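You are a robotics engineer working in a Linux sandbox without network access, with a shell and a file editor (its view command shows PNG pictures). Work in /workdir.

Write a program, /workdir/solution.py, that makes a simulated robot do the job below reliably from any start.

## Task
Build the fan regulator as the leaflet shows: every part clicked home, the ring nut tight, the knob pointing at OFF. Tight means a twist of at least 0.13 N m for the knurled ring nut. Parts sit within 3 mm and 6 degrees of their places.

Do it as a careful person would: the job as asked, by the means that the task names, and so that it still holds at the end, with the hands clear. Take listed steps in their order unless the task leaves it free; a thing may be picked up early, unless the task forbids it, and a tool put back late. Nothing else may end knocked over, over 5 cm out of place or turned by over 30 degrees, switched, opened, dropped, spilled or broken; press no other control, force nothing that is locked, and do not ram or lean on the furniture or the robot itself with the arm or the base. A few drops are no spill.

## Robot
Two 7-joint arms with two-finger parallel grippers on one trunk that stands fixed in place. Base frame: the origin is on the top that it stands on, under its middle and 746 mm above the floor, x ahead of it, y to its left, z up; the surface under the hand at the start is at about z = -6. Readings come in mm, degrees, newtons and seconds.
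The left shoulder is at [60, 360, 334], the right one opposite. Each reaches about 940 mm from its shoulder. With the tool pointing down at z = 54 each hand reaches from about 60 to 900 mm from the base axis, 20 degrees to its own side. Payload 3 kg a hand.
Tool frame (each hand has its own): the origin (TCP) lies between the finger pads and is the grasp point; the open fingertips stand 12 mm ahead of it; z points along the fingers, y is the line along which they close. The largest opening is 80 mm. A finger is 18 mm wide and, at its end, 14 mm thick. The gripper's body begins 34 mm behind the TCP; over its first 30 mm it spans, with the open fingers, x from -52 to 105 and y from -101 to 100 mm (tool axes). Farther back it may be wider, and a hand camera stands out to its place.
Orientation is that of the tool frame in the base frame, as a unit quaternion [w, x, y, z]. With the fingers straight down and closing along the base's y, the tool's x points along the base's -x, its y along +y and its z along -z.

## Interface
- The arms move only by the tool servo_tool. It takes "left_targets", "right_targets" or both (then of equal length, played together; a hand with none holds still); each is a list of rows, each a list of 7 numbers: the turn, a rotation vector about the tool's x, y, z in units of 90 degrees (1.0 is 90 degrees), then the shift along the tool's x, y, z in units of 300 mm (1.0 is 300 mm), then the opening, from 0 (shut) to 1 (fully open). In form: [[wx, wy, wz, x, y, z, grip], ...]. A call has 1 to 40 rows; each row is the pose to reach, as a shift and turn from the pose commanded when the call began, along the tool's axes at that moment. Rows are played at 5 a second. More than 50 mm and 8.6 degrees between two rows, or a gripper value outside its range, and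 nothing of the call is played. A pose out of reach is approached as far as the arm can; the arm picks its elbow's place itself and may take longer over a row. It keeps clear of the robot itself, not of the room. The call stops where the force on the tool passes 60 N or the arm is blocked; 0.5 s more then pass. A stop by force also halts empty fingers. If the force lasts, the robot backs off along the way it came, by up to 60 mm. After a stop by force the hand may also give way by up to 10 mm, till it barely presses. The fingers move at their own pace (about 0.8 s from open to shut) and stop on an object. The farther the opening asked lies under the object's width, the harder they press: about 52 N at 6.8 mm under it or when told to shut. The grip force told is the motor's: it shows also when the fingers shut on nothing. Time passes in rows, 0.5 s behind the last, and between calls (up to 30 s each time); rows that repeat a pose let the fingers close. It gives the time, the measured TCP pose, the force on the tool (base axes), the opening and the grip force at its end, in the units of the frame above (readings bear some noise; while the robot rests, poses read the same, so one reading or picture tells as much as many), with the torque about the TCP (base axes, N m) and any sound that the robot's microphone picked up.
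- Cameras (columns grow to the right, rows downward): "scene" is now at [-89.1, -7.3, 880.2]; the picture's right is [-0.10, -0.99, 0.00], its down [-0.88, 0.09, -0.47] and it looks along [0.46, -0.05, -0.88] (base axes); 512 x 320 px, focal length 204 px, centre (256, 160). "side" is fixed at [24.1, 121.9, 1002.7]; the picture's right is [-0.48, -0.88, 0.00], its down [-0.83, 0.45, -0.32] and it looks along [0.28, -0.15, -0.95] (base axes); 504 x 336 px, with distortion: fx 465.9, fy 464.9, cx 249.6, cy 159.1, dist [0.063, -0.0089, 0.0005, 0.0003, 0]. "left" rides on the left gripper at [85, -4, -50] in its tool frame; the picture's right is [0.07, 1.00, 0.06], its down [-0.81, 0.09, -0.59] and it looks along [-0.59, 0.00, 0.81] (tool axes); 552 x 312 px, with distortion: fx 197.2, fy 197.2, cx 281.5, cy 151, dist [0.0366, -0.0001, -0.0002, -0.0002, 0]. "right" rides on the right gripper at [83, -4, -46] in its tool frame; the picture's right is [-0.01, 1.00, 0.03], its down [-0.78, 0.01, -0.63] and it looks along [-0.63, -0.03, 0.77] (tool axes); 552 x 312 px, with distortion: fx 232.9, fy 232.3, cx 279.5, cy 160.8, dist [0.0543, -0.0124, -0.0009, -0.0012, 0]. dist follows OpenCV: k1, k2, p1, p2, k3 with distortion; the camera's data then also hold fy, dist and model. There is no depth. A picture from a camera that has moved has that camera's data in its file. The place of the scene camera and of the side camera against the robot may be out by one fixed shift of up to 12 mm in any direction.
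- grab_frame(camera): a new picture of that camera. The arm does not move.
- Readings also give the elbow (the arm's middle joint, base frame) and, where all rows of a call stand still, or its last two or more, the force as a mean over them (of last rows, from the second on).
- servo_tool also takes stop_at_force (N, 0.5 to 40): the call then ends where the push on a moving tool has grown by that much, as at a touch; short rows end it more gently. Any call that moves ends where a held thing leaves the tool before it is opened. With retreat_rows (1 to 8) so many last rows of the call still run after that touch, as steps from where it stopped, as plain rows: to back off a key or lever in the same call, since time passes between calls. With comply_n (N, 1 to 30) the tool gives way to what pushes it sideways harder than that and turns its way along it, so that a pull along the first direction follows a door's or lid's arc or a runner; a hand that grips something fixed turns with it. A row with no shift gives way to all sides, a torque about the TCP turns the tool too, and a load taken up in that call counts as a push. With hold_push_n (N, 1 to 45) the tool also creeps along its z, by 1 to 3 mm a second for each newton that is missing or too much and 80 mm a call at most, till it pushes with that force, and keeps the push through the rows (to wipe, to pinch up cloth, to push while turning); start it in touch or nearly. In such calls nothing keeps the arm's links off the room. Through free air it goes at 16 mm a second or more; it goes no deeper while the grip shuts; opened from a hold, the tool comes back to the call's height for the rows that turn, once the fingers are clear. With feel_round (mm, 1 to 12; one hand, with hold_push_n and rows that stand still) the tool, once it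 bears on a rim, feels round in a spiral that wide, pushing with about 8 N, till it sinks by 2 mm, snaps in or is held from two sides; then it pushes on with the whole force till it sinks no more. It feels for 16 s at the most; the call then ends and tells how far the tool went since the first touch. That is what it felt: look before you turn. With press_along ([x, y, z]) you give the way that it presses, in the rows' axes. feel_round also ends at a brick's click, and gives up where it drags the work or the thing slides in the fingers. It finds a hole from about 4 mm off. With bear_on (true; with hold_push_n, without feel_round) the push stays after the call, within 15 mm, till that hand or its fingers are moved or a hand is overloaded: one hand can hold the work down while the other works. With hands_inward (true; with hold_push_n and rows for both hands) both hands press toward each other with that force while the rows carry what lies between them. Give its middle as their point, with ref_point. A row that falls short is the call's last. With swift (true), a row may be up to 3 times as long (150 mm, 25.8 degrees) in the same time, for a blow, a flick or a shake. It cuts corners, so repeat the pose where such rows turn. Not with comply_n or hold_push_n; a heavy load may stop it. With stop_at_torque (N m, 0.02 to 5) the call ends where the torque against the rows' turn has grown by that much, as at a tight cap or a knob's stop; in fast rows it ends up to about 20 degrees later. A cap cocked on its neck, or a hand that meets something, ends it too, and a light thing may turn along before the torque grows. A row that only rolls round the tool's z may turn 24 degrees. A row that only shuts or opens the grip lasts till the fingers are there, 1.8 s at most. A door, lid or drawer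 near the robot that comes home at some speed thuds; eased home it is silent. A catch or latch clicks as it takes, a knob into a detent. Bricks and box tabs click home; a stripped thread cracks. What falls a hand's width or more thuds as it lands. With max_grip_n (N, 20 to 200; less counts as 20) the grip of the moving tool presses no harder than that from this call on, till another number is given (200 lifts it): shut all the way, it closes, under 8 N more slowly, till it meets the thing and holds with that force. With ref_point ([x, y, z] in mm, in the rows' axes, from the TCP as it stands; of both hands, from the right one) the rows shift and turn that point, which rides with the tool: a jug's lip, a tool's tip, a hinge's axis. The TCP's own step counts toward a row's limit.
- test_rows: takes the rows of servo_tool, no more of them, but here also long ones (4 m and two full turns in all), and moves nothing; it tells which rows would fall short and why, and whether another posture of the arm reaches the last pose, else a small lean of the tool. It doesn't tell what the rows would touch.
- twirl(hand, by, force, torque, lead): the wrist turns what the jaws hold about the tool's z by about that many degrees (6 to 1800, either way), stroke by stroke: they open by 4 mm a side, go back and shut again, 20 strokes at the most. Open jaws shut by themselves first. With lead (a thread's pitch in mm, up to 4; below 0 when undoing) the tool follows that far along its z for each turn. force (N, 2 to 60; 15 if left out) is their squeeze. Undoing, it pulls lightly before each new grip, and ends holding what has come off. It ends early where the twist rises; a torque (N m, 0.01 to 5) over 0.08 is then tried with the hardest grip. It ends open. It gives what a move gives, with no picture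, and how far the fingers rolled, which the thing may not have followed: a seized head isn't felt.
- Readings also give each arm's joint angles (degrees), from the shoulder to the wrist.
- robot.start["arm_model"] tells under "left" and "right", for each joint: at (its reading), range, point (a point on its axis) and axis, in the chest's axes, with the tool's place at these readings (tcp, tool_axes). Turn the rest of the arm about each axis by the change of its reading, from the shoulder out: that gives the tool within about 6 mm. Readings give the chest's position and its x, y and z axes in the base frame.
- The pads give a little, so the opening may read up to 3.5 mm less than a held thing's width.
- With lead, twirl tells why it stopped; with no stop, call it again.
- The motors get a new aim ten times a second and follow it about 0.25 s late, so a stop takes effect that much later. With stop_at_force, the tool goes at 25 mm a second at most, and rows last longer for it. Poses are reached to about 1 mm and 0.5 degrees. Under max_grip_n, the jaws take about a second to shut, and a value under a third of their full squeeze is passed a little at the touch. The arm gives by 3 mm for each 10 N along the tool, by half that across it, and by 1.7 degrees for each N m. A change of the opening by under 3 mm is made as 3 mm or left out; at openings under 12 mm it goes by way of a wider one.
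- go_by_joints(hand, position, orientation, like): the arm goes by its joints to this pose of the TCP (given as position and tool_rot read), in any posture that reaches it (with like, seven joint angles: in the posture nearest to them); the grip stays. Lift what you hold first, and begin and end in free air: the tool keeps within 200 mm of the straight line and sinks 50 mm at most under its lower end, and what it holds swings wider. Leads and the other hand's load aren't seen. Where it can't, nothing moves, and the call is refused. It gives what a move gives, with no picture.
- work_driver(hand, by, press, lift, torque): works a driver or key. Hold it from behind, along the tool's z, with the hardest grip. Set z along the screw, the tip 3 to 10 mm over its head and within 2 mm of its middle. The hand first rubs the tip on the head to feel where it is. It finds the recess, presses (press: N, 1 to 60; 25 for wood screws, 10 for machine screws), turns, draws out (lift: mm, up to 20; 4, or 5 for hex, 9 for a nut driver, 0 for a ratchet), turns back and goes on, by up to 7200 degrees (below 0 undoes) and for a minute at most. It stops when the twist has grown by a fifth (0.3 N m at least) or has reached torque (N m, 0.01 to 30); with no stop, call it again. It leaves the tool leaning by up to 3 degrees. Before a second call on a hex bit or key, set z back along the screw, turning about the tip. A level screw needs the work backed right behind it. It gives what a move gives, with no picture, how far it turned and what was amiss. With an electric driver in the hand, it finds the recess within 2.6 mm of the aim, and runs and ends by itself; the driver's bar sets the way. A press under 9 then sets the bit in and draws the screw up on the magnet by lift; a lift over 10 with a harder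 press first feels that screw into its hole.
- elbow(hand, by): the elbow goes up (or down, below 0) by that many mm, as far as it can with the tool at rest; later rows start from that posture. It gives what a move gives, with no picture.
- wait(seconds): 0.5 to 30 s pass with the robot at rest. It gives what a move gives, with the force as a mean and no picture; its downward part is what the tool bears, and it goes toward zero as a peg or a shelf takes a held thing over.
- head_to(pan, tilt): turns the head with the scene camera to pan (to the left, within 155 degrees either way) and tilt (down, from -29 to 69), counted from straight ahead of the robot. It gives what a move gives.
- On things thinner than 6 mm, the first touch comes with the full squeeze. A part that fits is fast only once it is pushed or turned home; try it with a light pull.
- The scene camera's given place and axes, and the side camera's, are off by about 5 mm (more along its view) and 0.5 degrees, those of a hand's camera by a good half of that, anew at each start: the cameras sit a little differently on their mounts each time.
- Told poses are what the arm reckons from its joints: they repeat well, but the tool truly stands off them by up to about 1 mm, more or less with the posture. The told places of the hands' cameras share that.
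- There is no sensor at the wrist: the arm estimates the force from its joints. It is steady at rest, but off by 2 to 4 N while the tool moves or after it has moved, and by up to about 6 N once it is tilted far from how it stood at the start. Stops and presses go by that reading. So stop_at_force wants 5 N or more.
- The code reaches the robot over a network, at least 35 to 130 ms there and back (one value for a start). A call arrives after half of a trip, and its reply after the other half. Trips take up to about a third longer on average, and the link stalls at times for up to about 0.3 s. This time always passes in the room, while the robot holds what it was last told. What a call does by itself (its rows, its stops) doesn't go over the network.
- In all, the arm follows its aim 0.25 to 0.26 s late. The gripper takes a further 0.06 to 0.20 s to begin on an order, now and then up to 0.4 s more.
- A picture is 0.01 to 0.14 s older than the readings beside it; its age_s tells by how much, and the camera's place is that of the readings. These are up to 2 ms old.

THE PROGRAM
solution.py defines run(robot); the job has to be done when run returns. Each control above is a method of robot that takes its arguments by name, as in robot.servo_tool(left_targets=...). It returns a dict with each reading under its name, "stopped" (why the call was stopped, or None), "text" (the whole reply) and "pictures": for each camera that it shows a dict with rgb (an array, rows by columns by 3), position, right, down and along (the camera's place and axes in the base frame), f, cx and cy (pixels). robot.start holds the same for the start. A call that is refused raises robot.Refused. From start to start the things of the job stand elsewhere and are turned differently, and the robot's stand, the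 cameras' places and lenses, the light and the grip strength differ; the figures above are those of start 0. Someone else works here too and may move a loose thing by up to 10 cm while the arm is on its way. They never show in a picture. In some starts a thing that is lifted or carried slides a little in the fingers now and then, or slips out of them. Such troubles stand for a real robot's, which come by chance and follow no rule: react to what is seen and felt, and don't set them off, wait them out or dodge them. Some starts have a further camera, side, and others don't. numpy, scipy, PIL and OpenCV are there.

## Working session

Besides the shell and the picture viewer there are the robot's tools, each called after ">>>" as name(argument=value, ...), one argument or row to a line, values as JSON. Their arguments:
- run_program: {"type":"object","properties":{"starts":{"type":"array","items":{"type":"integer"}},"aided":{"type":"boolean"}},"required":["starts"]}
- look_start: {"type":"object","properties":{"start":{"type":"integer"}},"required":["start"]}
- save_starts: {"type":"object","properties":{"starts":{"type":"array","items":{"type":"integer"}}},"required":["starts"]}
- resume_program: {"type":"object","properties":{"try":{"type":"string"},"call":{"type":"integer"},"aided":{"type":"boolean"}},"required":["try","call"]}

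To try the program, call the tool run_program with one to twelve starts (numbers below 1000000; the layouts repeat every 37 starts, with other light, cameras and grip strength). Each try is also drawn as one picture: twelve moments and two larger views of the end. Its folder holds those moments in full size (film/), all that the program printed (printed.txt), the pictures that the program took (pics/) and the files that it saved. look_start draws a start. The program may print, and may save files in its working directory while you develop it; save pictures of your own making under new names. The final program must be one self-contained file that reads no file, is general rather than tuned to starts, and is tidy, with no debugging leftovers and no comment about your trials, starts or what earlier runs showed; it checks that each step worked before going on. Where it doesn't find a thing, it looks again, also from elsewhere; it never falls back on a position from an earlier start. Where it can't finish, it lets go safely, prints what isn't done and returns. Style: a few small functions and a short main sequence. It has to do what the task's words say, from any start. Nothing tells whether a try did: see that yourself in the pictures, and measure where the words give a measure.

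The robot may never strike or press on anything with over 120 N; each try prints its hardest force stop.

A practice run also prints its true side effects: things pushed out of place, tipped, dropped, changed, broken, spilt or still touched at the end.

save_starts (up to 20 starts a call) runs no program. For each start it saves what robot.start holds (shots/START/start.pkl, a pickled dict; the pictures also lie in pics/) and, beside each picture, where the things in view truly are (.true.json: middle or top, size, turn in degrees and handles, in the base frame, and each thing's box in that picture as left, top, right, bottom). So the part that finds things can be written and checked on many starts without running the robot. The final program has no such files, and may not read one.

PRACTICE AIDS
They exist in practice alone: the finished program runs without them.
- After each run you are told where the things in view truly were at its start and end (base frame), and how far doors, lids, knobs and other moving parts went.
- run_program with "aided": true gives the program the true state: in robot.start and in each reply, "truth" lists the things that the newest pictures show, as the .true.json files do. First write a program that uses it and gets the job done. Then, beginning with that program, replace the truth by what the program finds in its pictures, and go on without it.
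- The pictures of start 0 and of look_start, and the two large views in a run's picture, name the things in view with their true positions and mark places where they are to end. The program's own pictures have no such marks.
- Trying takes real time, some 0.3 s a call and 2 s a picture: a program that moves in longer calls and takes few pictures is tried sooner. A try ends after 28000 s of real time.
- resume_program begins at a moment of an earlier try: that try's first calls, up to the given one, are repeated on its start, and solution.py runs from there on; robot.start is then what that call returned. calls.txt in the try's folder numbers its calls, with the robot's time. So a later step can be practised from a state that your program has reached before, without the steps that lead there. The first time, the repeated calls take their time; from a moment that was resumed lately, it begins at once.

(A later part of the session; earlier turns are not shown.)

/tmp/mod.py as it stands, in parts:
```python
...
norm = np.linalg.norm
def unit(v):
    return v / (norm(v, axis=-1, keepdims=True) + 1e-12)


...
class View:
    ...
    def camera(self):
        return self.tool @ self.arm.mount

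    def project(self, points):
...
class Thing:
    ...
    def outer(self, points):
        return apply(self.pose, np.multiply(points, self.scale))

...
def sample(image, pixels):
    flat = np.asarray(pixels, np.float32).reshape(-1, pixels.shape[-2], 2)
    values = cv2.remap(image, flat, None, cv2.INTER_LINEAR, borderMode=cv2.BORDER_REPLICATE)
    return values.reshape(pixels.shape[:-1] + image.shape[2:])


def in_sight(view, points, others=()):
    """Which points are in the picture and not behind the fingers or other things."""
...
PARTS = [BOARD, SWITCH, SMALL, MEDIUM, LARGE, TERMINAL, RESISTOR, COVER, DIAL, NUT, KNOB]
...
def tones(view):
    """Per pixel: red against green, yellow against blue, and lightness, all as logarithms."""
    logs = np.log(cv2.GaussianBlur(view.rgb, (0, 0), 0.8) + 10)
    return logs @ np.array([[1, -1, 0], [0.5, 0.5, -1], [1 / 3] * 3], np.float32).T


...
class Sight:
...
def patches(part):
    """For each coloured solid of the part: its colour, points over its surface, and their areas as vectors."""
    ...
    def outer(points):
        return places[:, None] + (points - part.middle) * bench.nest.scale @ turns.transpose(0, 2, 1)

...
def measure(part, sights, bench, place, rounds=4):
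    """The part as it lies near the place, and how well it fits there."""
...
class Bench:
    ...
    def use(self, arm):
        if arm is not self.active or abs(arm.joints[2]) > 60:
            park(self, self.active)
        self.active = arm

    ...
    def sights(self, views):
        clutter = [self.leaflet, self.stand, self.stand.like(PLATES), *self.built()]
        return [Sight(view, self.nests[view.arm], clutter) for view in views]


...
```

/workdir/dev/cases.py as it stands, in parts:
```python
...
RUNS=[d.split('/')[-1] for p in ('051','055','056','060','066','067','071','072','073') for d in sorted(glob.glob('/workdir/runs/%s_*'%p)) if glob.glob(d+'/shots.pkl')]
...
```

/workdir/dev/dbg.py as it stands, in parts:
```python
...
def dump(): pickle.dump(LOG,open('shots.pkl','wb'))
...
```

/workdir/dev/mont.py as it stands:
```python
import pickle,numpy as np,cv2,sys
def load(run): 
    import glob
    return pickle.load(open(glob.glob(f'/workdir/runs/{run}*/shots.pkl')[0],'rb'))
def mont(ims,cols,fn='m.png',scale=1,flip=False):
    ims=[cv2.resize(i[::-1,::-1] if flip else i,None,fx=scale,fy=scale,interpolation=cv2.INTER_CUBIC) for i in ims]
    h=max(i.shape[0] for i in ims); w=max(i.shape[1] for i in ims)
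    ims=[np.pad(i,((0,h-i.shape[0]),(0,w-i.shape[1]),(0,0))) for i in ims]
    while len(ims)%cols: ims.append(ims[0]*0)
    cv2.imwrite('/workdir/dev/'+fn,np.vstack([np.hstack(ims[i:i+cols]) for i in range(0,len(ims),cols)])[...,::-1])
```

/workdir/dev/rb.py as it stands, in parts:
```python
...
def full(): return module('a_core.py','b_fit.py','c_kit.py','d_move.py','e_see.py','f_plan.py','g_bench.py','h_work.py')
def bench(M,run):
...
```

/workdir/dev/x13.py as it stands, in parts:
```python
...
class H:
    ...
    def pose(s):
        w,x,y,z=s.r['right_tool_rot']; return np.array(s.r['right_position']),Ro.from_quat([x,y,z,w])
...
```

```bash
cd /workdir/dev && cat b_fit.py; cat rb.py cases.py k4.py k5.py k6.py util.py dbg.py
```

```text
# ---------------------------------------------------------------- shapes

def outline(width, depth, radius=0.0, x=0.0, y=0.0):
    """The corners of a rectangle with rounded corners, anticlockwise."""
    steps = np.linspace(0, 90, 7 if radius > 5 else 4) if radius else np.zeros(1)
    steps = steps[:-1] if 2 * radius == width else steps
    corners = []
    for quarter, signs in enumerate([(1, 1), (-1, 1), (-1, -1), (1, -1)]):
        arc = np.radians(90 * quarter + steps)
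        middle = np.multiply(signs, [width / 2 - radius, depth / 2 - radius]) + [x, y]
        corners.append(middle + radius * np.c_[np.cos(arc), np.sin(arc)])
    return np.vstack(corners)


def circle(diameter, x=0.0, y=0.0):
    return outline(diameter, diameter, diameter / 2, x, y)


def ring(corners, height):
    return np.c_[corners, np.full(len(corners), height)]


def rim_edges(corners, face, sides, spacing):
    """Edge samples round a rim: point, direction, both faces' normals, whether it is sharp."""
    steps = np.roll(corners, -1, 0) - corners
    run = np.r_[0, np.cumsum(norm(steps, axis=1))]
    count = max(int(run[-1] / spacing), 8)
    for along in (np.arange(count) + 0.5) * run[-1] / count:
        i = np.searchsorted(run, along) - 1
        if len(corners) > 4 or min(along - run[i], run[i + 1] - along) > 0.8:
            yield np.r_[corners[i] + unit(steps[i]) * (along - run[i]), unit(steps[i]), face, sides[i], 1]


def upright_edges(lower, upper, sides, spacing):
    count = int(norm(upper[0] - lower[0]) / spacing)
    for (i, rise), k in itertools.product(enumerate(upper - lower), range(count)):
        yield np.r_[lower[i] + rise * (k + 0.5) / count, unit(rise), sides[i - 1], sides[i], len(lower) == 4]


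class Shape:
    """Upright convex solids (outline, bottom, top, optional taper) and lines (outline, height) on top faces."""

    def __init__(self, solids, lines=(), spacing=1.5):
        self.edges, self.hulls, self.corners = [], [], []
        for solid in solids:
            self.add(spacing, *solid)
        for corners, height in lines:
            self.edges += rim_edges(ring(corners, height), Z, [Z] * len(corners), spacing)
        self.edges = np.array(self.edges)
        self.low, self.high = np.vstack(self.corners).min(0), np.vstack(self.corners).max(0)

    def add(self, spacing, corners, bottom, top, taper=1.0):
        lower, upper = ring(corners, bottom), ring(taper * corners, top)
        sides = unit(np.cross(np.roll(lower, -1, 0) - lower, upper - lower))
        self.edges += [*rim_edges(upper, Z, sides, spacing), *rim_edges(lower, -Z, sides, spacing),
                       *upright_edges(lower, upper, sides, spacing)]
        self.hulls.append((np.vstack([sides, Z, -Z]), np.r_[np.sum(sides * lower, 1), top, -bottom]))
        self.corners.append(np.vstack([lower, upper]))

    def distance(self, points):
        """Roughly how far each point is outside the shape."""
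        return np.min([(points @ normals.T - offsets).max(-1) for normals, offsets in self.hulls], 0)

    def hides(self, eye, points, margin):
        """Which points the shape, grown by the margin, hides from the eye."""
        hidden = np.zeros(len(points), bool)
        for normals, offsets in self.hulls:
            rate = (points - eye) @ normals.T + 1e-9
            reach = (offsets + margin - normals @ eye) / rate
            hidden |= np.where(rate < 0, reach, 0).max(1) < np.where(rate > 0, reach, 1).min(1)
        return hidden

    def seen_edges(self, eye):
        """The edge samples that show from the eye, and which of them lie on the silhouette."""
        points, sight = self.edges[:, :3], unit(eye - self.edges[:, :3])
        first, second = (np.sum(sight * self.edges[:, k:k + 3], 1) for k in (6, 9))
        outer = (first > 0) != (second > 0)
        seen = outer | (np.minimum(first, second) > 0.2) & (self.edges[:, 12] > 0)
        seen[seen] = ~self.hides(eye, points[seen], -0.1)
        return self.edges[seen], outer[seen]


class Thing:
    """A shape at a pose and a scale."""

    def __init__(self, shape, pose, scale=1.0):
        self.shape, self.pose, self.scale = shape, pose, scale

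    def at(self, pose):
        return Thing(self.shape, pose, self.scale)

    def like(self, shape):
        return Thing(shape, self.pose, self.scale)

    @property
    def position(self):
        return self.pose[:3, 3]

    def outer(self, points):
        return apply(self.pose, np.multiply(points, self.scale))

    def inner(self, points):
        return apply(inv(self.pose), points) / self.scale

    def frame(self, *offset):
        """The pose at a point of the shape."""
        return placed(self.pose, self.outer(np.hstack(offset)))

    def corners(self):
        return self.outer(np.vstack(self.shape.corners))

    def distance(self, points):
        return self.shape.distance(self.inner(points)) * self.scale

    def hides(self, eye, points, margin=1.0):
        return self.shape.hides(self.inner(eye), self.inner(points), margin)


FINGER = Shape([(outline(18, 14, y=7), -6, 12), (outline(20, 13, y=14), -16, -6),
                (outline(21, 18, y=18), -36, -16)], spacing=3)


def fingers(tool, width):
    return [Thing(FINGER, tool @ turn(flip * Z) @ shift(width / 2 * Y)) for flip in (0, 180)]


# ---------------------------------------------------------------- fitting shapes to pictures

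def sample(image, pixels):
    flat = np.asarray(pixels, np.float32).reshape(-1, pixels.shape[-2], 2)
    values = cv2.remap(image, flat, None, cv2.INTER_LINEAR, borderMode=cv2.BORDER_REPLICATE)
    return values.reshape(pixels.shape[:-1] + image.shape[2:])


def in_sight(view, points, others=()):
    """Which points are in the picture and not behind the fingers or other things."""
    pixels = view.project(points)
    seen = np.all((pixels > 4) & (pixels < np.array(view.rgb.shape[1::-1]) - 5), 1)
    for thing in [*fingers(view.tool, view.width), *others]:
        seen[seen] = ~thing.hides(view.camera[:3, 3], points[seen])
    return seen


def edge_normals(view, thing, edges):
    """Where the edge samples fall in the picture, and the directions across them there."""
    pixels = view.project(thing.outer(edges[:, :3]))
    along = unit(view.project(thing.outer(edges[:, :3] + 0.5 * edges[:, 3:6])) - pixels)
    return pixels, along[:, ::-1] * [1, -1]


def contrast_of(step):
    """The size of a step in colour, a change of hue counting for more than one of brightness."""
    return norm(step - 0.5 * step.mean(-1, keepdims=True), axis=-1)


def slid(view, pixels, normals, reach):
    """The edge samples shifted and enlarged together, within reach, to lie best on the picture's edges."""
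    spread = pixels - pixels.mean(0)
    ways = np.stack([0 * pixels + [1, 0], 0 * pixels + [0, 1], spread / max(abs(spread).max(), 8 * reach)], -1)
    amounts = np.array(list(itertools.product(np.linspace(-reach, reach, 11), repeat=3)))
    some = slice(None, None, len(pixels) // 200 + 1)
    places, across = pixels[some] + np.moveaxis(ways[some] @ amounts.T, -1, 0), normals[some] * max(reach / 7, 1)
    step = sample(view.rgb, places + across) - sample(view.rgb, places - across)
    return pixels + ways @ amounts[np.argmax(np.sqrt(contrast_of(step)).sum(1))]


def match_edges(view, thing, reach, others):
    """For each edge sample in sight: its point, the picture's edge within reach of it, its normal and contrast."""
    edges, _ = thing.shape.seen_edges(thing.inner(view.camera[:3, 3]))
    edges = edges[in_sight(view, thing.outer(edges[:, :3]), others)]
    pixels, normals = edge_normals(view, thing, edges)
    if not len(edges):
        return edges[:, :3], pixels, normals, np.zeros(0)
    if reach > 4:
        pixels, reach = slid(view, pixels, normals, reach), 2.5
    offsets = np.arange(-reach - 1.25, reach + 1.26, 0.25)
    lines = pixels[:, None] + offsets[:, None] * normals[:, None]
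    beside = (normals[:, ::-1] * [1, -1])[:, None]
    profile = sum(sample(view.rgb, lines + k * beside) for k in (-1, 0, 1)) / 3
    contrast, offsets = cv2.GaussianBlur(contrast_of(profile[:, 6:] - profile[:, :-6]), (5, 1), 1.2), offsets[3:-3]
    before, middle, after = contrast[:, :-2], contrast[:, 1:-1], contrast[:, 2:]
    peaks = np.where((middle >= before) & (middle > after), middle, 0)
    peak = np.arange(len(edges)), np.argmax(peaks * np.exp(-(offsets[1:-1] / reach) ** 2), 1)
    fine = (after[peak] - before[peak]) / np.maximum(2 * middle[peak] - before[peak] - after[peak], 1e-3)
    offset = offsets[1:-1][peak[1]] + 0.125 * np.clip(fine, -1, 1)
    return edges[:, :3], pixels + offset[:, None] * normals, normals, peaks[peak]


def nudged(pose, change):
    """The pose shifted and turned about its own origin, both along the outer axes."""
    return placed(turn(change[3:6]) @ pose, pose[:3, 3] + change[:3])


def fit(thing, views, slack, reaches=(4, 3, 2, 1.5, 1.5), others=()):
    """Moves a thing onto its edges in the views; gives it and the share of its edges that were found.

    The slack tells how far each of these may be off: position (3), turn (3), and optionally
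    scale (1) and the camera's position (3) and turn (3) on the hand, which is then corrected.
    """
    slack = np.r_[slack, np.zeros(13 - len(slack))]
    arm, mount, state = views[0].arm, views[0].arm.mount, np.zeros(13)

    def changed(state):
        change = state * slack
        arm.mount = nudged(mount, change[7:])
        return Thing(thing.shape, nudged(thing.pose, change), thing.scale + change[6])

    def misses(state):
        moved = changed(state)
        return np.concatenate([np.sum((view.project(moved.outer(points)) - found) * normals, 1)
                               for view, (points, found, normals, _) in zip(views, matches)])

    for reach in reaches:
        moved = changed(state)
        matches = [match_edges(view, moved, reach, others) for view in views]
        trust = np.clip(np.concatenate([match[3] for match in matches]) / 12, 0, 1) ** 2
        miss = misses(state)
        slopes = np.stack([(misses(state + 0.01 * axis) - miss) / 0.01 if free else 0 * miss
                           for axis, free in zip(np.eye(13), slack)], 1)
        step = np.zeros(13)
        for _ in range(6):
            weighted = slopes.T * trust / (1 + ((miss + slopes @ step) / (0.3 * reach)) ** 2)
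            step = -np.linalg.solve(weighted @ slopes + np.eye(13), weighted @ miss + state)
        state = state + step
    found = np.sqrt(trust) * np.exp(-(misses(state) / 0.8) ** 2)
    fit.debug = misses(state), trust, matches  # DEBUG
    return changed(state), found.sum() / max(len(found), 20)

"""Rebuild the bench of a run offline from its logged pictures."""
from util import *
import tru as TR, sys, os, time
TN={'cover':'regulator cover','ring nut':'knurled ring nut','knob':'regulator knob'}
def full(): return module('a_core.py','b_fit.py','c_kit.py','d_move.py','e_see.py','f_plan.py','g_bench.py','h_work.py')
def bench(M,run):
    S=load(run); n=int(run.split('start')[1])%37
    B=M.Bench(types.SimpleNamespace(start=TR.start(n))); arms={a.side:a for a in B.arms}
    V=[]; T={}
    for i,s in enumerate(S):
        a=arms[s['side']]; a.told_mount=s['told']; a.width=s['width']; v=M.View(s['pic'],s['tool'],a); v.tag=s['tag']; v.index=i; v.truth=s.get('truth')
        T={**T,**{t['name']:t for t in v.truth or []}}; v.T=T; V.append(v)
    pre=[v for v in V if v.tag=='']; survey=[v for v in pre if v.camera[2,3]>270]
    f=f'/tmp/rb_{run}.pkl'
    if not os.path.exists(f):
        for a in B.arms: a.mount=a.told_mount
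        mat,_=M.find_mat(survey); out={}
        for a in B.arms:
            N,q=M.fit(mat.like(M.NEST),[v for v in pre if v.arm is a],[5,5,5,0,0,2,0.03,5,3,5,0.4,0.4,0.4],(16,8,5,3,2,1.5,1.5)); out[a.side]=(a.mount,N.pose,N.scale)
        out['leaflet']=M.find_leaflet(survey,N)[0].pose; pickle.dump(out,open(f,'wb'))
    out=pickle.load(open(f,'rb'))
    for a in B.arms: a.mount,P,s=out[a.side]; B.nests[a]=M.Thing(M.NEST,P,s); a.width=80
    B.leaflet=M.Thing(M.LEAFLET,out['leaflet'])
    return V,survey,B
import glob,re,numpy as np
RUNS=[d.split('/')[-1] for p in ('051','055','056','060','066','067','071','072','073') for d in sorted(glob.glob('/workdir/runs/%s_*'%p)) if glob.glob(d+'/shots.pkl')]
def locates(run):
    """part, first view, last view, q, a, position, tilt, good (a sound grip followed)"""
    out=[]; part=None
    for l in open(f'/workdir/runs/{run}/log.txt'):
        m=re.match(r'([a-z ]+) t\d+ call',l)
        if m and not l.startswith(' '): part=m.group(1)
        if l.startswith(' locate'):
            ids=[int(x) for x in re.findall(r"'[lr](\d+)'",l)]; m=re.search(r'q([\d.-]+) a([\d.-]+) @\[([^\]]*)\] tilt (\d+)',l)
            if m and ids: out.append(dict(run=run,part=part,ids=list(range(ids[0],ids[-1]+1)),q=float(m[1]),a=float(m[2]),p=np.array(m[3].split(),float),tilt=int(m[4]),good=None))
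        if l.startswith(' picked') and out:
            w,w0=map(float,re.search(r'w ([\d.]+)/([\d.]+)',l).groups()); out[-1]['good']=-4.5<w-w0<2; out[-1]['final']='FINAL' in l
    return out
from rb import *
from cases import *
import itertools
M=full(); M.log=lambda *a:None
out=[]
for run in RUNS[int(sys.argv[1])::2]:
    V,survey,B=bench(M,run); B.fitted=M.PARTS[:7]
    for c in locates(run):
        if c['part']=='cover' and c['good'] and c['final']:
            views=[V[i] for i in c['ids']]; B.active=views[0].arm
            th,q=M.measure(M.COVER,B.sights(views),B,c['p'])
            pats=[]
            for v in views:
                for s in (1,-1):
                    T=th.frame(-20*s,-20*s,31); pats.append((rect(v,T,20,20,0.5),bool(M.in_sight(v,T[None,:3,3],B.screens(M.COVER))[0]),bool(M.in_sight(v,M.apply(T,M.ring(M.circle(14),0)),B.screens(M.COVER)).all())))
            out.append((run,q,M.the_right_way_round(M.COVER,th,views,B.screens(M.COVER)) and M.the_right_way_round.debug,pats))
pickle.dump(out,open('/tmp/cover%s.pkl'%sys.argv[1],'wb'))
from util import *
C=pickle.load(open('/tmp/cover0.pkl','rb'))+pickle.load(open('/tmp/cover1.pkl','rb'))
C.sort(key=lambda c:(c[0]!='071_start2012',c[2][0]-c[2][1]))
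print(len(C)); 
for c in C[:8]: print(c[0],round(c[1],2),c[2].round(3)*100,[int(p[1])+int(p[2]) for p in c[3]])
print(np.percentile([c[2][0]-c[2][1] for c in C],[0,10,50,100]))
rows=[np.hstack([np.pad(cv2.resize(p[0],None,fx=2,fy=2),((1,1),(1,1),(0,0))) for p in (c[3]+c[3])[:6]]) for c in C[:16]]
im=np.hstack([np.vstack(rows[:8]),np.zeros((82*8,20,3),np.uint8),np.vstack(rows[8:])]); cv2.imwrite('m.png',im[...,::-1])
from cases import *
import pickle,collections
T={}
for run in RUNS:
    L=locates(run); txt=open(f'/workdir/runs/{run}/log.txt').read()
    for part in ['circuit board','rotary switch','small capacitor','medium capacitor','large capacitor','terminal block','ceramic resistor','cover','dial plate','ring nut','knob']:
        g=[c for c in L if c['part']==part and c['good']]
        p=np.array([183,-350,-3.]) if (run,part)==('071_start2013','ring nut') else g[0]['p'] if g else None
        if p is None: continue
        m=re.search(r' stock %s \[([^\]]*)\] (?:@\[([^\]]*)\]|none)'%part,txt)
        sc=sorted(map(float,m[1].split(',')),reverse=True) if m[1] else [0]; s=np.array(m[2].split(),float) if m[2] else np.zeros(3)
        T[run,part]=dict(p=p,stock=s,sc=sc,q=g[0]['q'] if g else 0,a=g[0]['a'] if g else 0,tilt=g[0]['tilt'] if g else 0,ids=g[0]['ids'] if g else [])
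pickle.dump(T,open('/tmp/T.pkl','wb'))
for part in sorted({k[1] for k in T}):
    R=[(k[0],v) for k,v in T.items() if k[1]==part]
    print(part,'best score pct',np.percentile([v['sc'][0] for _,v in R],[0,5,20,50]).round(2),'close q',np.percentile([v['q'] for _,v in R],[0,5,20,50]).round(2),'a',np.percentile([v['a'] for _,v in R],[0,5,20,50]).round(2))
    for r,v in R:
        d=np.linalg.norm(v['p']-v['stock'])
        if d>20 or v['sc'][0]<0.15: print('    ',r,'d %.0f'%d,v['sc'][:3],v['p'].round(),'q',v['q'],'a',v['a'],'tilt',v['tilt'])
import pickle,glob,types,numpy as np,cv2
np.set_printoptions(suppress=True,linewidth=200,precision=2)
from mont import mont,load
class A:
    def __init__(s,**k): s.__dict__.update(k)
def views_of(S,View,told=True):
    arms={}
    out=[]
    for s in S:
        a=arms.setdefault(s['side'],A(side=s['side'],mount=s['told'],told_mount=s['told'],width=80))
        if not told: a.mount=s['mount']
        a.width=s['width']; v=View(s['pic'],s['tool'],a); v.tag=s['tag']; v.truth=s.get('truth'); out.append(v)
    return out,arms
def rect(v,T,w,h,res):
    xs,ys=np.meshgrid(np.arange(-w/2,w/2,res),np.arange(h/2,-h/2,-res))
    P=np.stack([xs,ys,0*xs],-1)@T[:3,:3].T+T[:3,3]
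    uv=v.project(P).astype(np.float32)
    return np.clip(cv2.remap(v.rgb,uv[...,0],uv[...,1],cv2.INTER_CUBIC),0,255).astype(np.uint8)
def grid(im,w,h,res,step=10):
    im=im.copy()
    for x in np.arange(-(w//2//step)*step,w/2,step):
        for y in np.arange(-(h//2//step)*step,h/2,step):
            cv2.drawMarker(im,(int(round((x+w/2)/res)),int(round((h/2-y)/res))),(255,0,255) if x or y else (255,255,0),cv2.MARKER_CROSS,5)
    return im
def gam(x,g=0.6): return (255*(np.clip(x,0,255)/255.)**g).astype(np.uint8)
def overlay(M,v,thing,half=60,scale=4,others=(),g=0.7,hh=None):
    hh=hh or half
    e,o=thing.shape.seen_edges(thing.inner(v.camera[:3,3])); P=thing.outer(e[:,:3]); ok=M.in_sight(v,P,others)
    c=v.project(thing.outer((thing.shape.low+thing.shape.high)/2)); c=np.round(c)-[half,hh]
    A=np.array([[scale,0,-c[0]*scale],[0,scale,-c[1]*scale]],float)
    im=gam(cv2.warpAffine(v.rgb,A,(int(2*half*scale),int(2*hh*scale)),flags=cv2.INTER_CUBIC),g)
    for p in (v.project(P[ok])-c)*scale: cv2.circle(im,(int(round(p[0])),int(round(p[1]))),1 if scale>3 else 0,(255,0,255),-1)
    return im[::-1,::-1].copy()
def module(*files):
    m=types.ModuleType('m'); src=''.join(open('/workdir/dev/'+f).read() for f in files); open('/tmp/mod.py','w').write(src); exec(compile(src,'/tmp/mod.py','exec'),m.__dict__); return m


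import pickle,time,traceback,os
np.set_printoptions(suppress=True,linewidth=200,precision=2)
LOG=[]; TAG=['']; TRUTH={}
_logf=open('log.txt','w')
def log(*a): print(*a,file=_logf,flush=True)
def _look(arm):
    r=arm.robot.grab_frame(camera=arm.side); p=dict(r['pictures'][arm.side])
    if r.get('heard'): log('HEARD IN LOOK',r['heard'])
    v=View(p,camera_pose(p)@inv(arm.told_mount),arm); v.index=len(LOG); v.truth=r.get('truth')
    TRUTH.update({t['name']:t for t in v.truth or []})
    LOG.append(dict(tag=TAG[0],side=arm.side,pic=p,tool=v.tool,width=arm.width,told=arm.told_mount,mount=arm.mount,truth=r.get('truth'),q=arm.joints,t=arm.reply['t']))
    return v
Arm.look=_look
def dump(): pickle.dump(LOG,open('shots.pkl','wb'))
TNAME={'cover':'regulator cover','ring nut':'knurled ring nut','knob':'regulator knob'}
def tru(part): return TRUTH.get(TNAME.get(part.name,part.name))
def brief(t): return t and [t[k] for k in ('centre','yaw','tilt','foot_top_z')]
def versus(part,thing):
    t=tru(part)
    if not thing: return 'none'
    c=thing.outer(part.shape.high[2]/2*Z); tilt=angle_between(thing.pose[:3,2],Z)
    if not t: return '@%s tilt %.0f'%(c.round(1),tilt)
    return 'err %s tilt %.0f/%d'%((c-t['centre']).round(1),tilt,t['tilt'])+(' yaw %.0f'%wrap(bearing(thing.pose[:3,0])-t['yaw']) if tilt<10 else '')
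class Spy:
    def __init__(s,robot): s._r=robot; s.start=robot.start; s.Refused=robot.Refused; s.n=0; s.f=open('spy.txt','w')
    def __getattr__(s,name):
        def call(**kw):
            s.n+=1; r=getattr(s._r,name)(**kw)
            side=kw.get('hand') or ('left' if 'left_targets' in kw else 'right')
            if name not in ('grab_frame','test_rows'):
                extra={k:v for k,v in r.items() if not k.startswith(('left','right','chest','head')) and k not in ('text','pictures','truth','t','stopped')}
                print(s.n,'t%.0f'%r['t'],name,side[0],{k:(len(v) if 'targets' in k else v) for k,v in kw.items() if k!='hand'},*[r[side+k] for k in ('_position','_contact_force','_moment','_width','_grip_force')],np.round(r[side+'_joint angles']).astype(int).tolist(),r['stopped'] or '',extra or '',file=s.f,flush=True)
            return r
        return call
KEEP_GOING=False
run2=globals().get('run')
def run(robot):
    TRUTH.update({t['name']:t for t in robot.start.get('truth') or []}); t0=time.time()
    spy=Spy(robot)
    if 'right' not in robot.start['pictures']: spy.start={**robot.start,'pictures':{s:robot.grab_frame(camera=s)['pictures'][s] for s in ('left','right')}}
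    try: run2(spy)
    except Exception: log(traceback.format_exc()); print('EXC')
    finally: dump(); log('real %.0f cpu %.0f pics %d'%(time.time()-t0,time.process_time(),len(LOG)))
```

```bash
cd /workdir/dev && cat a_core.py | sed -n 1,140p; sed -n 60,138p d_move.py
```

```text
"""Builds the fan regulator as its leaflet shows.

The hands' cameras find each part by its colour and measure it by fitting its shape to
several pictures. Parts that lie on a side are stood up on the mat, then each is set in its
place and pressed home. Lengths are in mm, angles in degrees, poses are 4 x 4 matrices.
"""
import collections
import contextlib
import copy
import functools
import itertools
import re

import cv2
import numpy as np
from scipy.spatial.transform import Rotation

X, Y, Z = np.eye(3)
log = print  # DEBUG


class Failed(Exception):
    """A step did not work."""


def best(options):
    """Of pairs of a score and an option, the option that scores highest."""
    return max(options, key=lambda pair: pair[0])[1]


# ---------------------------------------------------------------- geometry

def shift(*offset):
    pose = np.eye(4)
    pose[:3, 3] = offset[0] if len(offset) == 1 else offset
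    return pose


def turn(rotvec):
    pose = np.eye(4)
    pose[:3, :3] = cv2.Rodrigues(np.radians(np.asarray(rotvec, float)))[0]
    return pose


def rotvec_of(pose):
    return Rotation.from_matrix(pose[:3, :3]).as_rotvec(degrees=True)


def placed(pose, position):
    """The pose's orientation at another position."""
    return shift(np.asarray(position) - pose[:3, 3]) @ pose


def apply(pose, points):
    return np.asarray(points) @ pose[:3, :3].T + pose[:3, 3]


inv = np.linalg.inv
norm = np.linalg.norm


def unit(v):
    return v / (norm(v, axis=-1, keepdims=True) + 1e-12)


def wrap(angle, about=0.0):
    return (angle - about + 180.0) % 360.0 - 180.0 + about


def bearing(v):
    return np.degrees(np.arctan2(v[1], v[0]))


def angle_between(a, b):
    return np.degrees(np.arccos(np.clip(unit(a) @ unit(b), -1, 1)))


def swing(a, b):
    """The shortest turn that takes direction a to b, as a rotation vector."""
    return unit(np.cross(a, b)) * angle_between(a, b)


def are_near(a, b, mm, degrees):
    return norm(a[:3, 3] - b[:3, 3]) < mm and norm(rotvec_of(inv(a) @ b)) < degrees


def difference(a, b):
    """The shift and the turn from pose a to b, along the outer axes."""
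    return np.r_[b[:3, 3] - a[:3, 3], rotvec_of(b @ inv(a))]


def hand_pose(position, yaw, tilt=0.0):
    """Fingers down, the camera looking along yaw; a positive tilt raises the camera."""
    return shift(position) @ turn(yaw * Z) @ turn((tilt + 180) * Y)


def line(start, goal, step=40.0, share=1.0):
    """Poses from start to goal, or over a share of that way, close enough together to be rows."""
    way, spin = goal[:3, 3] - start[:3, 3], rotvec_of(inv(start) @ goal)
    count = int(max(norm(way) / step, norm(spin) / 7.5)) + 1
    return [shift(way * t) @ start @ turn(spin * t) for t in np.linspace(0, share, count + 1)[1:]]


def through(start, waypoints):
    return [pose for a, b in zip([start] + waypoints, waypoints) for pose in line(a, b)]


# ---------------------------------------------------------------- arms

class View:
    """A picture of a hand's camera, with the tool's pose at that moment."""

    def __init__(self, picture, tool, arm):
        self.tool, self.arm, self.width = tool, arm, arm.width
        self.rgb = np.asarray(picture["rgb"], np.float32)
        self.focal = np.array([picture["f"], picture.get("fy", picture["f"])])
        self.centre = np.array([picture["cx"], picture["cy"]]) - 0.5
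        self.dist = np.asarray(picture.get("dist", np.zeros(5)), float)

    @property
    def camera(self):
        return self.tool @ self.arm.mount

    def project(self, points):
        local = apply(inv(self.camera), points)
        depth = np.maximum(local[..., 2], 1.0)
        x, y = np.clip(local[..., 0] / depth, -2, 2), np.clip(local[..., 1] / depth, -1.2, 1.2)
        k1, k2, p1, p2, k3 = self.dist
        r2 = np.minimum(x * x + y * y, 1.3 * np.sum((self.centre / self.focal) ** 2))
        radial = 1 + r2 * (k1 + r2 * (k2 + r2 * k3))
        bent = [x * radial + 2 * p1 * x * y + p2 * (r2 + 2 * x * x),
                y * radial + 2 * p2 * x * y + p1 * (r2 + 2 * y * y)]
        return np.stack(bent, -1) * self.focal + self.centre

    def rays(self, pixels):
        flat = (np.asarray(pixels, float).reshape(-1, 1, 2) - self.centre) / self.focal
        flat = cv2.undistortPoints(flat, np.eye(3), self.dist)[:, 0]
        return unit(np.c_[flat, np.ones(len(flat))]) @ self.camera[:3, :3].T

    def on_plane(self, pixels, height):


def travel(bench, arm, goal, onward=(), twist=80):
    """Takes the hand to the goal if it can get there and on through the onward poses."""
    arm.raise_elbow()
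    for path in itertools.islice(routes(arm, goal, bench.airspace()), 4):
        whole = path + through(goal, list(onward))
        if not suits_elbow(arm, whole, bench.walls, twist): log("   ELBOW", twist, arm.side, arm.joints, goal[:3, 3], arm.posture(goal), list(arm.postures_along(whole))[-1].round())  # DEBUG
        if suits_elbow(arm, whole, bench.walls, twist) and arm.can_follow(whole):
            if twist > 80: log("   PARK TWISTED", arm.side, arm.joints)  # DEBUG
            stop = arm.play(path)
            if stop: log("   stopped", stop[:120], arm.position, arm.joints)  # DEBUG
            if stop and "near the other arm" not in stop:
                raise Failed("the part slipped out" if "left the tool" in stop else "the arm was stopped on its way")
            if arm.is_at(goal, 15, 8) and not arm.is_at(goal, 1.5, 1):
                arm.wait()
                arm.settle(goal)
            if not arm.is_at(goal, 5, 3): log("   travel missed", arm.side, goal[:3, 3], arm.position, arm.joints, arm.reply["stopped"])  # DEBUG
            return arm.is_at(goal, 5, 3)
    return False


PARKED = [10, -2, 0, 48, 0, 134, 10]


def park(bench, arm):
    """Raises the arm high above everything, where it can untwist without swinging."""
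    home = arm.forward(PARKED)[0]
    arrived = arm.is_at(home, 50, 3) or any(travel(bench, arm, shift(-40 * Z) @ home, (), twist) for twist in (80, 160))
    if not arrived:
        log("   PARK BY JOINTS", arm.side, arm.position, arm.joints)  # DEBUG
        path = line(arm.pose, raised(arm.pose, 300))
        arm.play(path if suits_elbow(arm, path, bench.walls, 160) else path[:2])
    if not arrived or abs(arm.joints - PARKED)[::2].max() > 20:
        before = arm.joints  # DEBUG
        arm.call("go_by_joints", hand=arm.side, position=home[:3, 3].tolist(), orientation=[0, 0, 1, 0], like=PARKED)
        log("   untwist", arm.side, before.round(), "UNWIND ODD %s" % arm.joints if abs(arm.joints - PARKED).max() > 8 else "")  # DEBUG


Viewpoint = collections.namedtuple("Viewpoint", "cost arm pose sight wrist")


def viewpoints(arm, target, ceiling):
    """Poses above the ceiling from which the hand's camera sees the target."""
    inward = unit(np.cross(target - arm.shoulder, Z))
    points = hand_points(arm, np.eye(4), 80)
    for yaw, lean, tilt in itertools.product(range(0, 360, 30), (0, -20, -40, 20), (0, 25)):
        pose = shift(target) @ turn(lean * inward) @ hand_pose([0, 0, 0], yaw, tilt) @ shift(-arm.mount[:3, 3])
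        sight = (pose @ turn(-(34 + tilt / 3) * Y))[:3, 2]
        distance = max((apply(pose, points)[:, 2].min() - ceiling) / sight[2], 135)
        pose = shift(-distance * sight) @ pose
        strain = arm.strain(pose) if distance < 240 and sight[2] < -0.55 else np.inf
        if strain < 1.5:
            yield Viewpoint(strain + (abs(lean) + tilt + distance) / 100, arm, pose, sight, arm.posture(pose)[6])


def look_around(bench, arms, target, count=3):
    """Pictures of the target from different sides."""
    obstacles, views, taken = bench.obstacles(), [], []
    tall = [thing for thing in obstacles if thing.distance(target) > 8]
    options = [option for arm in arms for option in viewpoints(arm, target, bench.ceiling(target))
               if not any(thing.hides(target - 150 * option.sight, np.array([target]), 5)[0] for thing in tall)
               and is_clear(hand_points(arm, option.pose, 80), obstacles, 10)]

    def cost(option):
        likeness = sum(max(1 - angle_between(option.sight, sight) / 50, 0) for sight in taken)
        detour = abs(option.wrist - option.arm.joints[6]) / 600 + 2 * (option.arm is not bench.active)
        return option.cost + 2.5 * likeness + detour

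    for _ in range(min(len(options), 25)):
        options.sort(key=cost)
        option = options.pop(0)
        option.arm.opening = 80
        if bench.go(option.arm, option.pose):
            views.append(option.arm.look())
            taken.append(option.sight)
        if len(views) == count:
            break
    return views
```

```bash
cd /workdir/dev && export OMP_NUM_THREADS=1 && cat > n1.py <<'EOF'
from rb import *
from cases import *
M=full(); M.log=lambda *a:None
T=pickle.load(open('/tmp/T.pkl','rb'))
rows=[]
for run in ['071_start2013','071_start2012','071_start2015','055_start1016']+sys.argv[1:]:
    V,survey,B=bench(M,run); p=T[run,'ring nut']['p']
    ims=[]
    for v in survey:
        if M.in_sight(v,p[None])[0]:
            c=np.round(v.project(p))-25; A=np.array([[4,0,-c[0]*4],[0,4,-c[1]*4]],float)
            ims.append(cv2.warpAffine(v.rgb,A,(200,200),flags=cv2.INTER_CUBIC).clip(0,255).astype(np.uint8)[::-1,::-1])
    rows.append(np.hstack((ims+[np.zeros((200,200,3),np.uint8)]*6)[:6]))
cv2.imwrite('m.png',np.vstack(rows)[...,::-1])
EOF
python n1.py
```

```text
(no output)
```

View /workdir/dev/m.png

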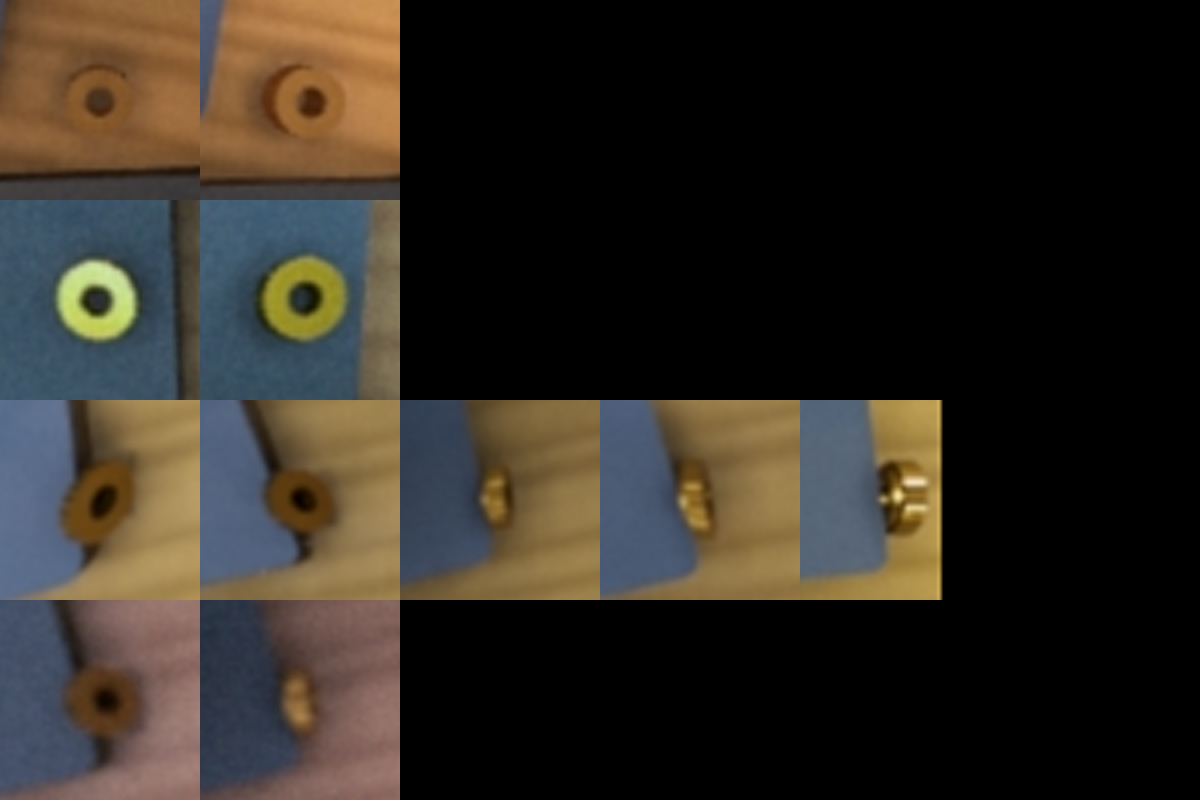

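```bash
cd /workdir/dev && export OMP_NUM_THREADS=1 && cat > n2.py <<'EOF'
from rb import *
from cases import *
M=full(); M.log=lambda *a:None
T=pickle.load(open('/tmp/T.pkl','rb'))
out={}
for run in RUNS[int(sys.argv[1])::2]:
    V,survey,B=bench(M,run); rec={}
    pre=[v for v in V if v.tag=='']
    for a in B.arms:
        N=B.nests[a]
        for name,pts,vs in [('leaf',B.leaflet.outer(np.mgrid[-200:201:6,8:280:6,:1].T.reshape(-1,3)),survey),('base',N.outer(np.mgrid[-44:45:4,-20:21:4,12:13].T.reshape(-1,3)),pre),('mat',N.outer(np.mgrid[-340:341:10,-130:110:10,:1].T.reshape(-1,3)),survey)]:
            t=np.vstack([M.sample(M.tones(v),v.project(pts))[M.in_sight(v,pts)] for v in vs if v.arm is a])
            if name=='leaf' and len(t): t=t[t[:,2]>np.median(t[:,2])]
            rec[a.side,name]=np.median(t,0) if len(t)>20 else np.full(3,np.nan)
    for part in M.PARTS:
        c=T.get((run,part.name))
        if not c or not c['ids']: continue
        views=[V[i] for i in c['ids']]; B.active=views[0].arm; B.fitted=M.PARTS[:M.PARTS.index(part)]
        th,q=M.measure(part,B.sights(views),B,c['p'])
        if th is None: continue
        rec['pose',part.name]=(th.pose,th.scale,q)
        _,pts,areas=next(M.patches(part)); P=th.outer(0.85*pts+0.15*part.middle); n=M.unit(areas)@th.pose[:3,:3].T
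        ts=[]
        for v in views+survey*(np.linalg.norm(c['p']-c['stock'])<6):
            ok=M.in_sight(v,P)&(np.sum(M.unit(v.camera[:3,3]-P)*n,1)>0.3)
            if ok.sum()>15: ts.append((v.arm.side,v in survey,np.median(M.sample(M.tones(v),v.project(P))[ok],0)))
        rec[part.name]=ts
    out[run]=rec
pickle.dump(out,open('/tmp/tones%s.pkl'%sys.argv[1],'wb'))
EOF
(python n2.py 0 & python n2.py 1; wait) 2>&1 | tail
```

```text
Traceback (most recent call last):
  File "/workdir/dev/n2.py", line 24, in <module>
    for v in views+survey*(np.linalg.norm(c['p']-c['stock'])<6):
                   ~~~~~~^^~~~~~~~~~~~~~~~~~~~~~~~~~~~~~~~~~~~~
TypeError: can't multiply sequence by non-int of type 'numpy.bool'
Traceback (most recent call last):
  File "/workdir/dev/n2.py", line 24, in <module>
    for v in views+survey*(np.linalg.norm(c['p']-c['stock'])<6):
                   ~~~~~~^^~~~~~~~~~~~~~~~~~~~~~~~~~~~~~~~~~~~~
TypeError: can't multiply sequence by non-int of type 'numpy.bool'
```

```bash
cd /workdir/dev && export OMP_NUM_THREADS=1 && sed -i "s/survey\*(np.linalg/survey*int(np.linalg/" n2.py && time (python n2.py 0 & python n2.py 1; wait) 2>&1 | tail
cat > n3.py <<'EOF'
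from util import *
R={**pickle.load(open('/tmp/tones0.pkl','rb')),**pickle.load(open('/tmp/tones1.pkl','rb'))}
import matplotlib; matplotlib.use('Agg'); import matplotlib.pyplot as plt
EOF
python n3.py
```

```text
real	6m16.085s
user	11m55.313s
sys	0m7.958s
Traceback (most recent call last):
  File "/workdir/dev/n3.py", line 3, in <module>
    import matplotlib; matplotlib.use('Agg'); import matplotlib.pyplot as plt
    ^^^^^^^^^^^^^^^^^
ModuleNotFoundError: No module named 'matplotlib'
```

```bash
cd /workdir/dev && cat > n3.py <<'EOF'
from util import *
R={**pickle.load(open('/tmp/tones0.pkl','rb')),**pickle.load(open('/tmp/tones1.pkl','rb'))}
for ref in ('leaf','base','mat'):
    L=np.array([[r[s,ref][:2] for s in ('left','right')] for r in R.values()])
    print(ref,'mean',np.nanmean(L,(0,1)),'sd',np.nanstd(L,(0,1)).round(3),'l-r sd',np.nanstd(L[:,0]-L[:,1],0),'nan',np.isnan(L).sum(), 'range',np.nanmin(L,(0,1)),np.nanmax(L,(0,1)))
np.set_printoptions(precision=3)
for part in ['circuit board','rotary switch','small capacitor','medium capacitor','large capacitor','terminal block','ceramic resistor','cover','dial plate','ring nut','knob']:
    print(part)
    for ref in (None,'leaf','base'):
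        m=np.nanmean([[r[s,ref][:2] for s in ('left','right')] for r in R.values()],(0,1)) if ref else 0
        t=np.array([t[:2]-(r[s,ref][:2]-m if ref else 0) for r in R.values() for s,sv,t in r.get(part,[])])
        h=np.degrees(np.arctan2(t[:,1],t[:,0])); h0=np.degrees(np.arctan2(*np.median(t,0)[::-1])); h=(h-h0+180)%360-180+h0
        print('   ',ref,len(t),'sd',t.std(0),'hue',np.percentile(h,[0,2,10,50,90,98,100]).round(),'sat',np.percentile(np.hypot(*t.T),[0,2,10,50,90,98,100]).round(2))
print(R['071_start2012']['right','leaf'],R['071_start2012']['right','base'],R['071_start2012']['ring nut'],R['071_start2012']['dial plate'])
EOF
python n3.py
```

```text
leaf mean [0.03 0.08] sd [0.05 0.05] l-r sd [0.06 0.05] nan 0 range [-0.08 -0.02] [0.14 0.21]
base mean [0.01 0.01] sd [0.05 0.05] l-r sd [0.06 0.05] nan 0 range [-0.1 -0.1] [0.12 0.16]
mat mean [-0.16 -0.25] sd [0.06 0.06] l-r sd [0.06 0.06] nan 0 range [-0.35 -0.39] [-0.03 -0.08]
circuit board
    None 566 sd [0.159 0.084] hue [131. 143. 155. 168. 181. 184. 189.] sat [0.21 0.27 0.35 0.58 0.77 0.85 0.96]
    leaf 566 sd [0.153 0.066] hue [140. 151. 158. 169. 178. 181. 184.] sat [0.2  0.28 0.35 0.57 0.75 0.82 0.96]
    base 566 sd [0.152 0.066] hue [140. 152. 158. 169. 178. 181. 183.] sat [0.21 0.29 0.35 0.58 0.75 0.82 0.95]
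rotary switch
    None 448 sd [0.087 0.137] hue [ 8. 26. 34. 46. 56. 63. 65.] sat [0.24 0.29 0.37 0.54 0.75 0.86 0.99]
    leaf 448 sd [0.066 0.128] hue [17. 30. 34. 46. 56. 59. 64.] sat [0.29 0.33 0.39 0.53 0.72 0.86 0.89]
    base 448 sd [0.067 0.13 ] hue [16. 30. 34. 47. 56. 59. 65.] sat [0.28 0.33 0.39 0.53 0.73 0.86 0.89]
small capacitor
    None 494 sd [0.186 0.175] hue [ 7. 12. 18. 28. 38. 45. 52.] sat [0.41 0.5  0.66 0.94 1.23 1.38 1.52]
    leaf 494 sd [0.177 0.176] hue [ 7. 12. 17. 28. 38. 43. 50.] sat [0.47 0.54 0.65 0.94 1.23 1.39 1.53]
    base 494 sd [0.177 0.177] hue [ 9. 12. 17. 28. 38. 43. 51.] sat [0.47 0.53 0.65 0.95 1.23 1.39 1.52]
medium capacitor
    None 531 sd [0.122 0.142] hue [-128. -126. -123. -114. -107. -101.  -96.] sat [0.31 0.39 0.51 0.74 0.98 1.05 1.26]
    leaf 531 sd [0.115 0.132] hue [-129. -125. -122. -115. -108. -105.  -99.] sat [0.33 0.42 0.52 0.74 0.96 1.05 1.24]
    base 531 sd [0.113 0.129] hue [-129. -125. -122. -115. -109. -105. -100.] sat [0.34 0.43 0.52 0.74 0.96 1.04 1.26]
large capacitor
    None 446 sd [0.07 0.26] hue [67. 71. 74. 80. 84. 86. 88.] sat [0.58 0.7  0.87 1.11 1.48 1.82 2.29]
    leaf 446 sd [0.042 0.262] hue [70. 73. 76. 80. 83. 84. 86.] sat [0.59 0.71 0.87 1.12 1.49 1.75 2.26]
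    base 446 sd [0.044 0.264] hue [70. 73. 75. 80. 83. 85. 86.] sat [0.57 0.7  0.86 1.12 1.49 1.75 2.23]
terminal block
    None 490 sd [0.139 0.092] hue [140. 152. 161. 172. 182. 185. 193.] sat [0.38 0.44 0.52 0.7  0.87 0.96 1.06]
    leaf 490 sd [0.131 0.081] hue [147. 153. 162. 172. 180. 183. 189.] sat [0.4  0.45 0.53 0.69 0.86 0.97 1.08]
    base 490 sd [0.13  0.079] hue [145. 155. 162. 172. 180. 184. 190.] sat [0.41 0.45 0.53 0.69 0.85 0.97 1.08]
ceramic resistor
    None 466 sd [0.048 0.05 ] hue [-41.  15.  42.  69. 111. 174. 219.] sat [0.   0.02 0.03 0.1  0.18 0.22 0.3 ]
    leaf 466 sd [0.013 0.021] hue [ 46.  55.  62.  68.  76.  82. 108.] sat [0.04 0.05 0.07 0.09 0.12 0.14 0.23]
    base 466 sd [0.013 0.019] hue [ 52.  57.  62.  68.  77.  87. 103.] sat [0.03 0.05 0.07 0.09 0.12 0.14 0.21]
cover
    None 614 sd [0.051 0.059] hue [ 40.  45.  55.  75.  94. 103. 120.] sat [0.05 0.08 0.12 0.19 0.28 0.32 0.41]
    leaf 614 sd [0.012 0.03 ] hue [60. 66. 68. 73. 77. 79. 81.] sat [0.08 0.12 0.15 0.18 0.22 0.25 0.28]
    base 614 sd [0.013 0.03 ] hue [56. 64. 68. 73. 78. 80. 82.] sat [0.08 0.12 0.15 0.18 0.22 0.25 0.29]
dial plate
    None 543 sd [0.109 0.074] hue [-9. -2.  8. 19. 33. 39. 53.] sat [0.15 0.21 0.26 0.43 0.56 0.63 0.77]
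    leaf 543 sd [0.099 0.055] hue [ 5.  8. 11. 19. 30. 33. 38.] sat [0.16 0.21 0.27 0.43 0.54 0.6  0.68]
    base 543 sd [0.099 0.055] hue [ 6.  8. 11. 19. 30. 33. 38.] sat [0.17 0.21 0.27 0.43 0.54 0.61 0.69]
ring nut
    None 401 sd [0.092 0.249] hue [48. 66. 71. 77. 81. 85. 89.] sat [0.2  0.51 0.71 0.96 1.3  1.59 1.83]
    leaf 401 sd [0.079 0.236] hue [65. 68. 72. 77. 81. 85. 87.] sat [0.11 0.47 0.74 0.98 1.26 1.59 1.73]
    base 401 sd [0.079 0.238] hue [64. 68. 71. 77. 81. 84. 86.] sat [0.1  0.48 0.74 0.98 1.26 1.6  1.75]
knob
    None 449 sd [0.064 0.097] hue [-119. -118. -108.   58.  211.  238.  241.] sat [0.01 0.02 0.03 0.09 0.18 0.29 0.36]
    leaf 449 sd [0.035 0.067] hue [-127. -125. -113.   54.   92.  219.  230.] sat [0.   0.   0.01 0.04 0.12 0.21 0.34]
    base 449 sd [0.035 0.066] hue [-127. -123. -114.   54.   72.  212.  230.] sat [0.   0.   0.01 0.04 0.12 0.21 0.34]
[-0.081  0.001  5.183] [-0.1   -0.072  4.164] [('left', False, array([0.187, 1.089, 4.148], dtype=float32)), ('left', False, array([0.193, 1.053, 3.749], dtype=float32)), ('left', False, array([0.165, 0.994, 3.622], dtype=float32))] [('left', False, array([0.349, 0.08 , 4.076], dtype=float32)), ('left', False, array([0.413, 0.101, 3.869], dtype=float32)), ('left', False, array([0.334, 0.074, 3.987], dtype=float32))]
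```

```bash
cd /workdir/dev && mkdir -p old/v71 && cp [a-h]_*.py old/v71/ && sed -n 140,200p a_core.py && cat ed.py && grep -n "tones(" [a-h]_*.py
```

```text
    def on_plane(self, pixels, height):
        rays, eye = self.rays(pixels), self.camera[:3, 3]
        return eye + rays * ((height - eye[2]) / np.minimum(rays[:, 2:], -1e-3))


def camera_pose(picture):
    pose = shift(picture["position"])
    pose[:3, :3] = np.array([picture["right"], picture["down"], picture["along"]]).T
    return pose


class Arm:
    EASY_JOINTS = np.array([[-100, -45, -1, 60, -60, 10, -175], [100, 60, 1, 160, 60, 140, 85]])
    LAST_JOINTS = np.array([[-150, -70, -2, 32, -115, -25, -203], [150, 90, 2, 173, 115, 170, 113]])

    def __init__(self, robot, side, sounds):
        self.robot, self.side, self.sounds = robot, side, sounds
        self.sign = 1 if side == "left" else -1
        model, chest = robot.start["arm_model"][side], robot.start["chest position"]
        self.links = list(zip(np.add(model["point"], chest), np.array(model["axis"]), model["at"]))
        self.shoulder = self.links[0][0]
        self.opening, self.load = 80.0, None
        self.note(robot.start)
        self.first_pose = self.pose
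        self.mount = self.told_mount = inv(self.pose) @ camera_pose(robot.start["pictures"][side])

    def call(self, control, **arguments):
        try:
            return self.note(getattr(self.robot, control)(**arguments))
        except self.robot.Refused as refusal:
            raise Failed(f"the robot refused a call ({refusal})") from refusal

    def note(self, reply):
        w, x, y, z = reply[self.side + "_tool_rot"]
        self.pose = shift(reply[self.side + "_position"])
        self.pose[:3, :3] = Rotation.from_quat([x, y, z, w]).as_matrix()
        self.width = reply[self.side + "_width"]
        self.force = np.array(reply[self.side + "_contact_force"])
        self.joints = np.array(reply[self.side + "_joint angles"])
        self.elbow = np.array(reply[self.side + "_elbow"])
        self.sounds += re.findall(r"\w+", str(reply.get("heard") or ""))
        self.reply = reply  # DEBUG
        return reply

    @property
    def position(self):
        return self.pose[:3, 3]

    def look(self):
        reply = self.robot.grab_frame(camera=self.side)
        picture = reply["pictures"][self.side]
        return View(picture, camera_pose(picture) @ inv(self.told_mount), self)

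    def rows(self, poses):
        rows, spin = [], np.zeros(3)
        for step in inv(self.pose) @ np.array(poses):
            short = rotvec_of(step)
            spin = min(short, short - 360 * unit(short), key=lambda option: norm(option - spin))
            rows.append(np.r_[spin / 90, step[:3, 3] / 300, self.opening / 80].tolist())
        return {self.side + "_targets": rows}

def sub(f,a,b,n=1):
    s=open(f).read(); assert s.count(a)==n,(f,a[:60],s.count(a)); open(f,'w').write(s.replace(a,b))
def between(f,a,b,new):
    s=open(f).read(); assert s.count(a)==1,(f,a,s.count(a)); i=s.index(a); j=s.index(b,i+1) if b else len(s); open(f,'w').write(s[:i]+new+s[j:])
e_see.py:5:def tones(view):
e_see.py:32:        self.view, self.tone, self.maps = view, tones(view), {}
e_see.py:74:        total, count = total + seen * sample(0.3 - tones(view)[..., :2].sum(-1), view.project(points)), count + seen
```

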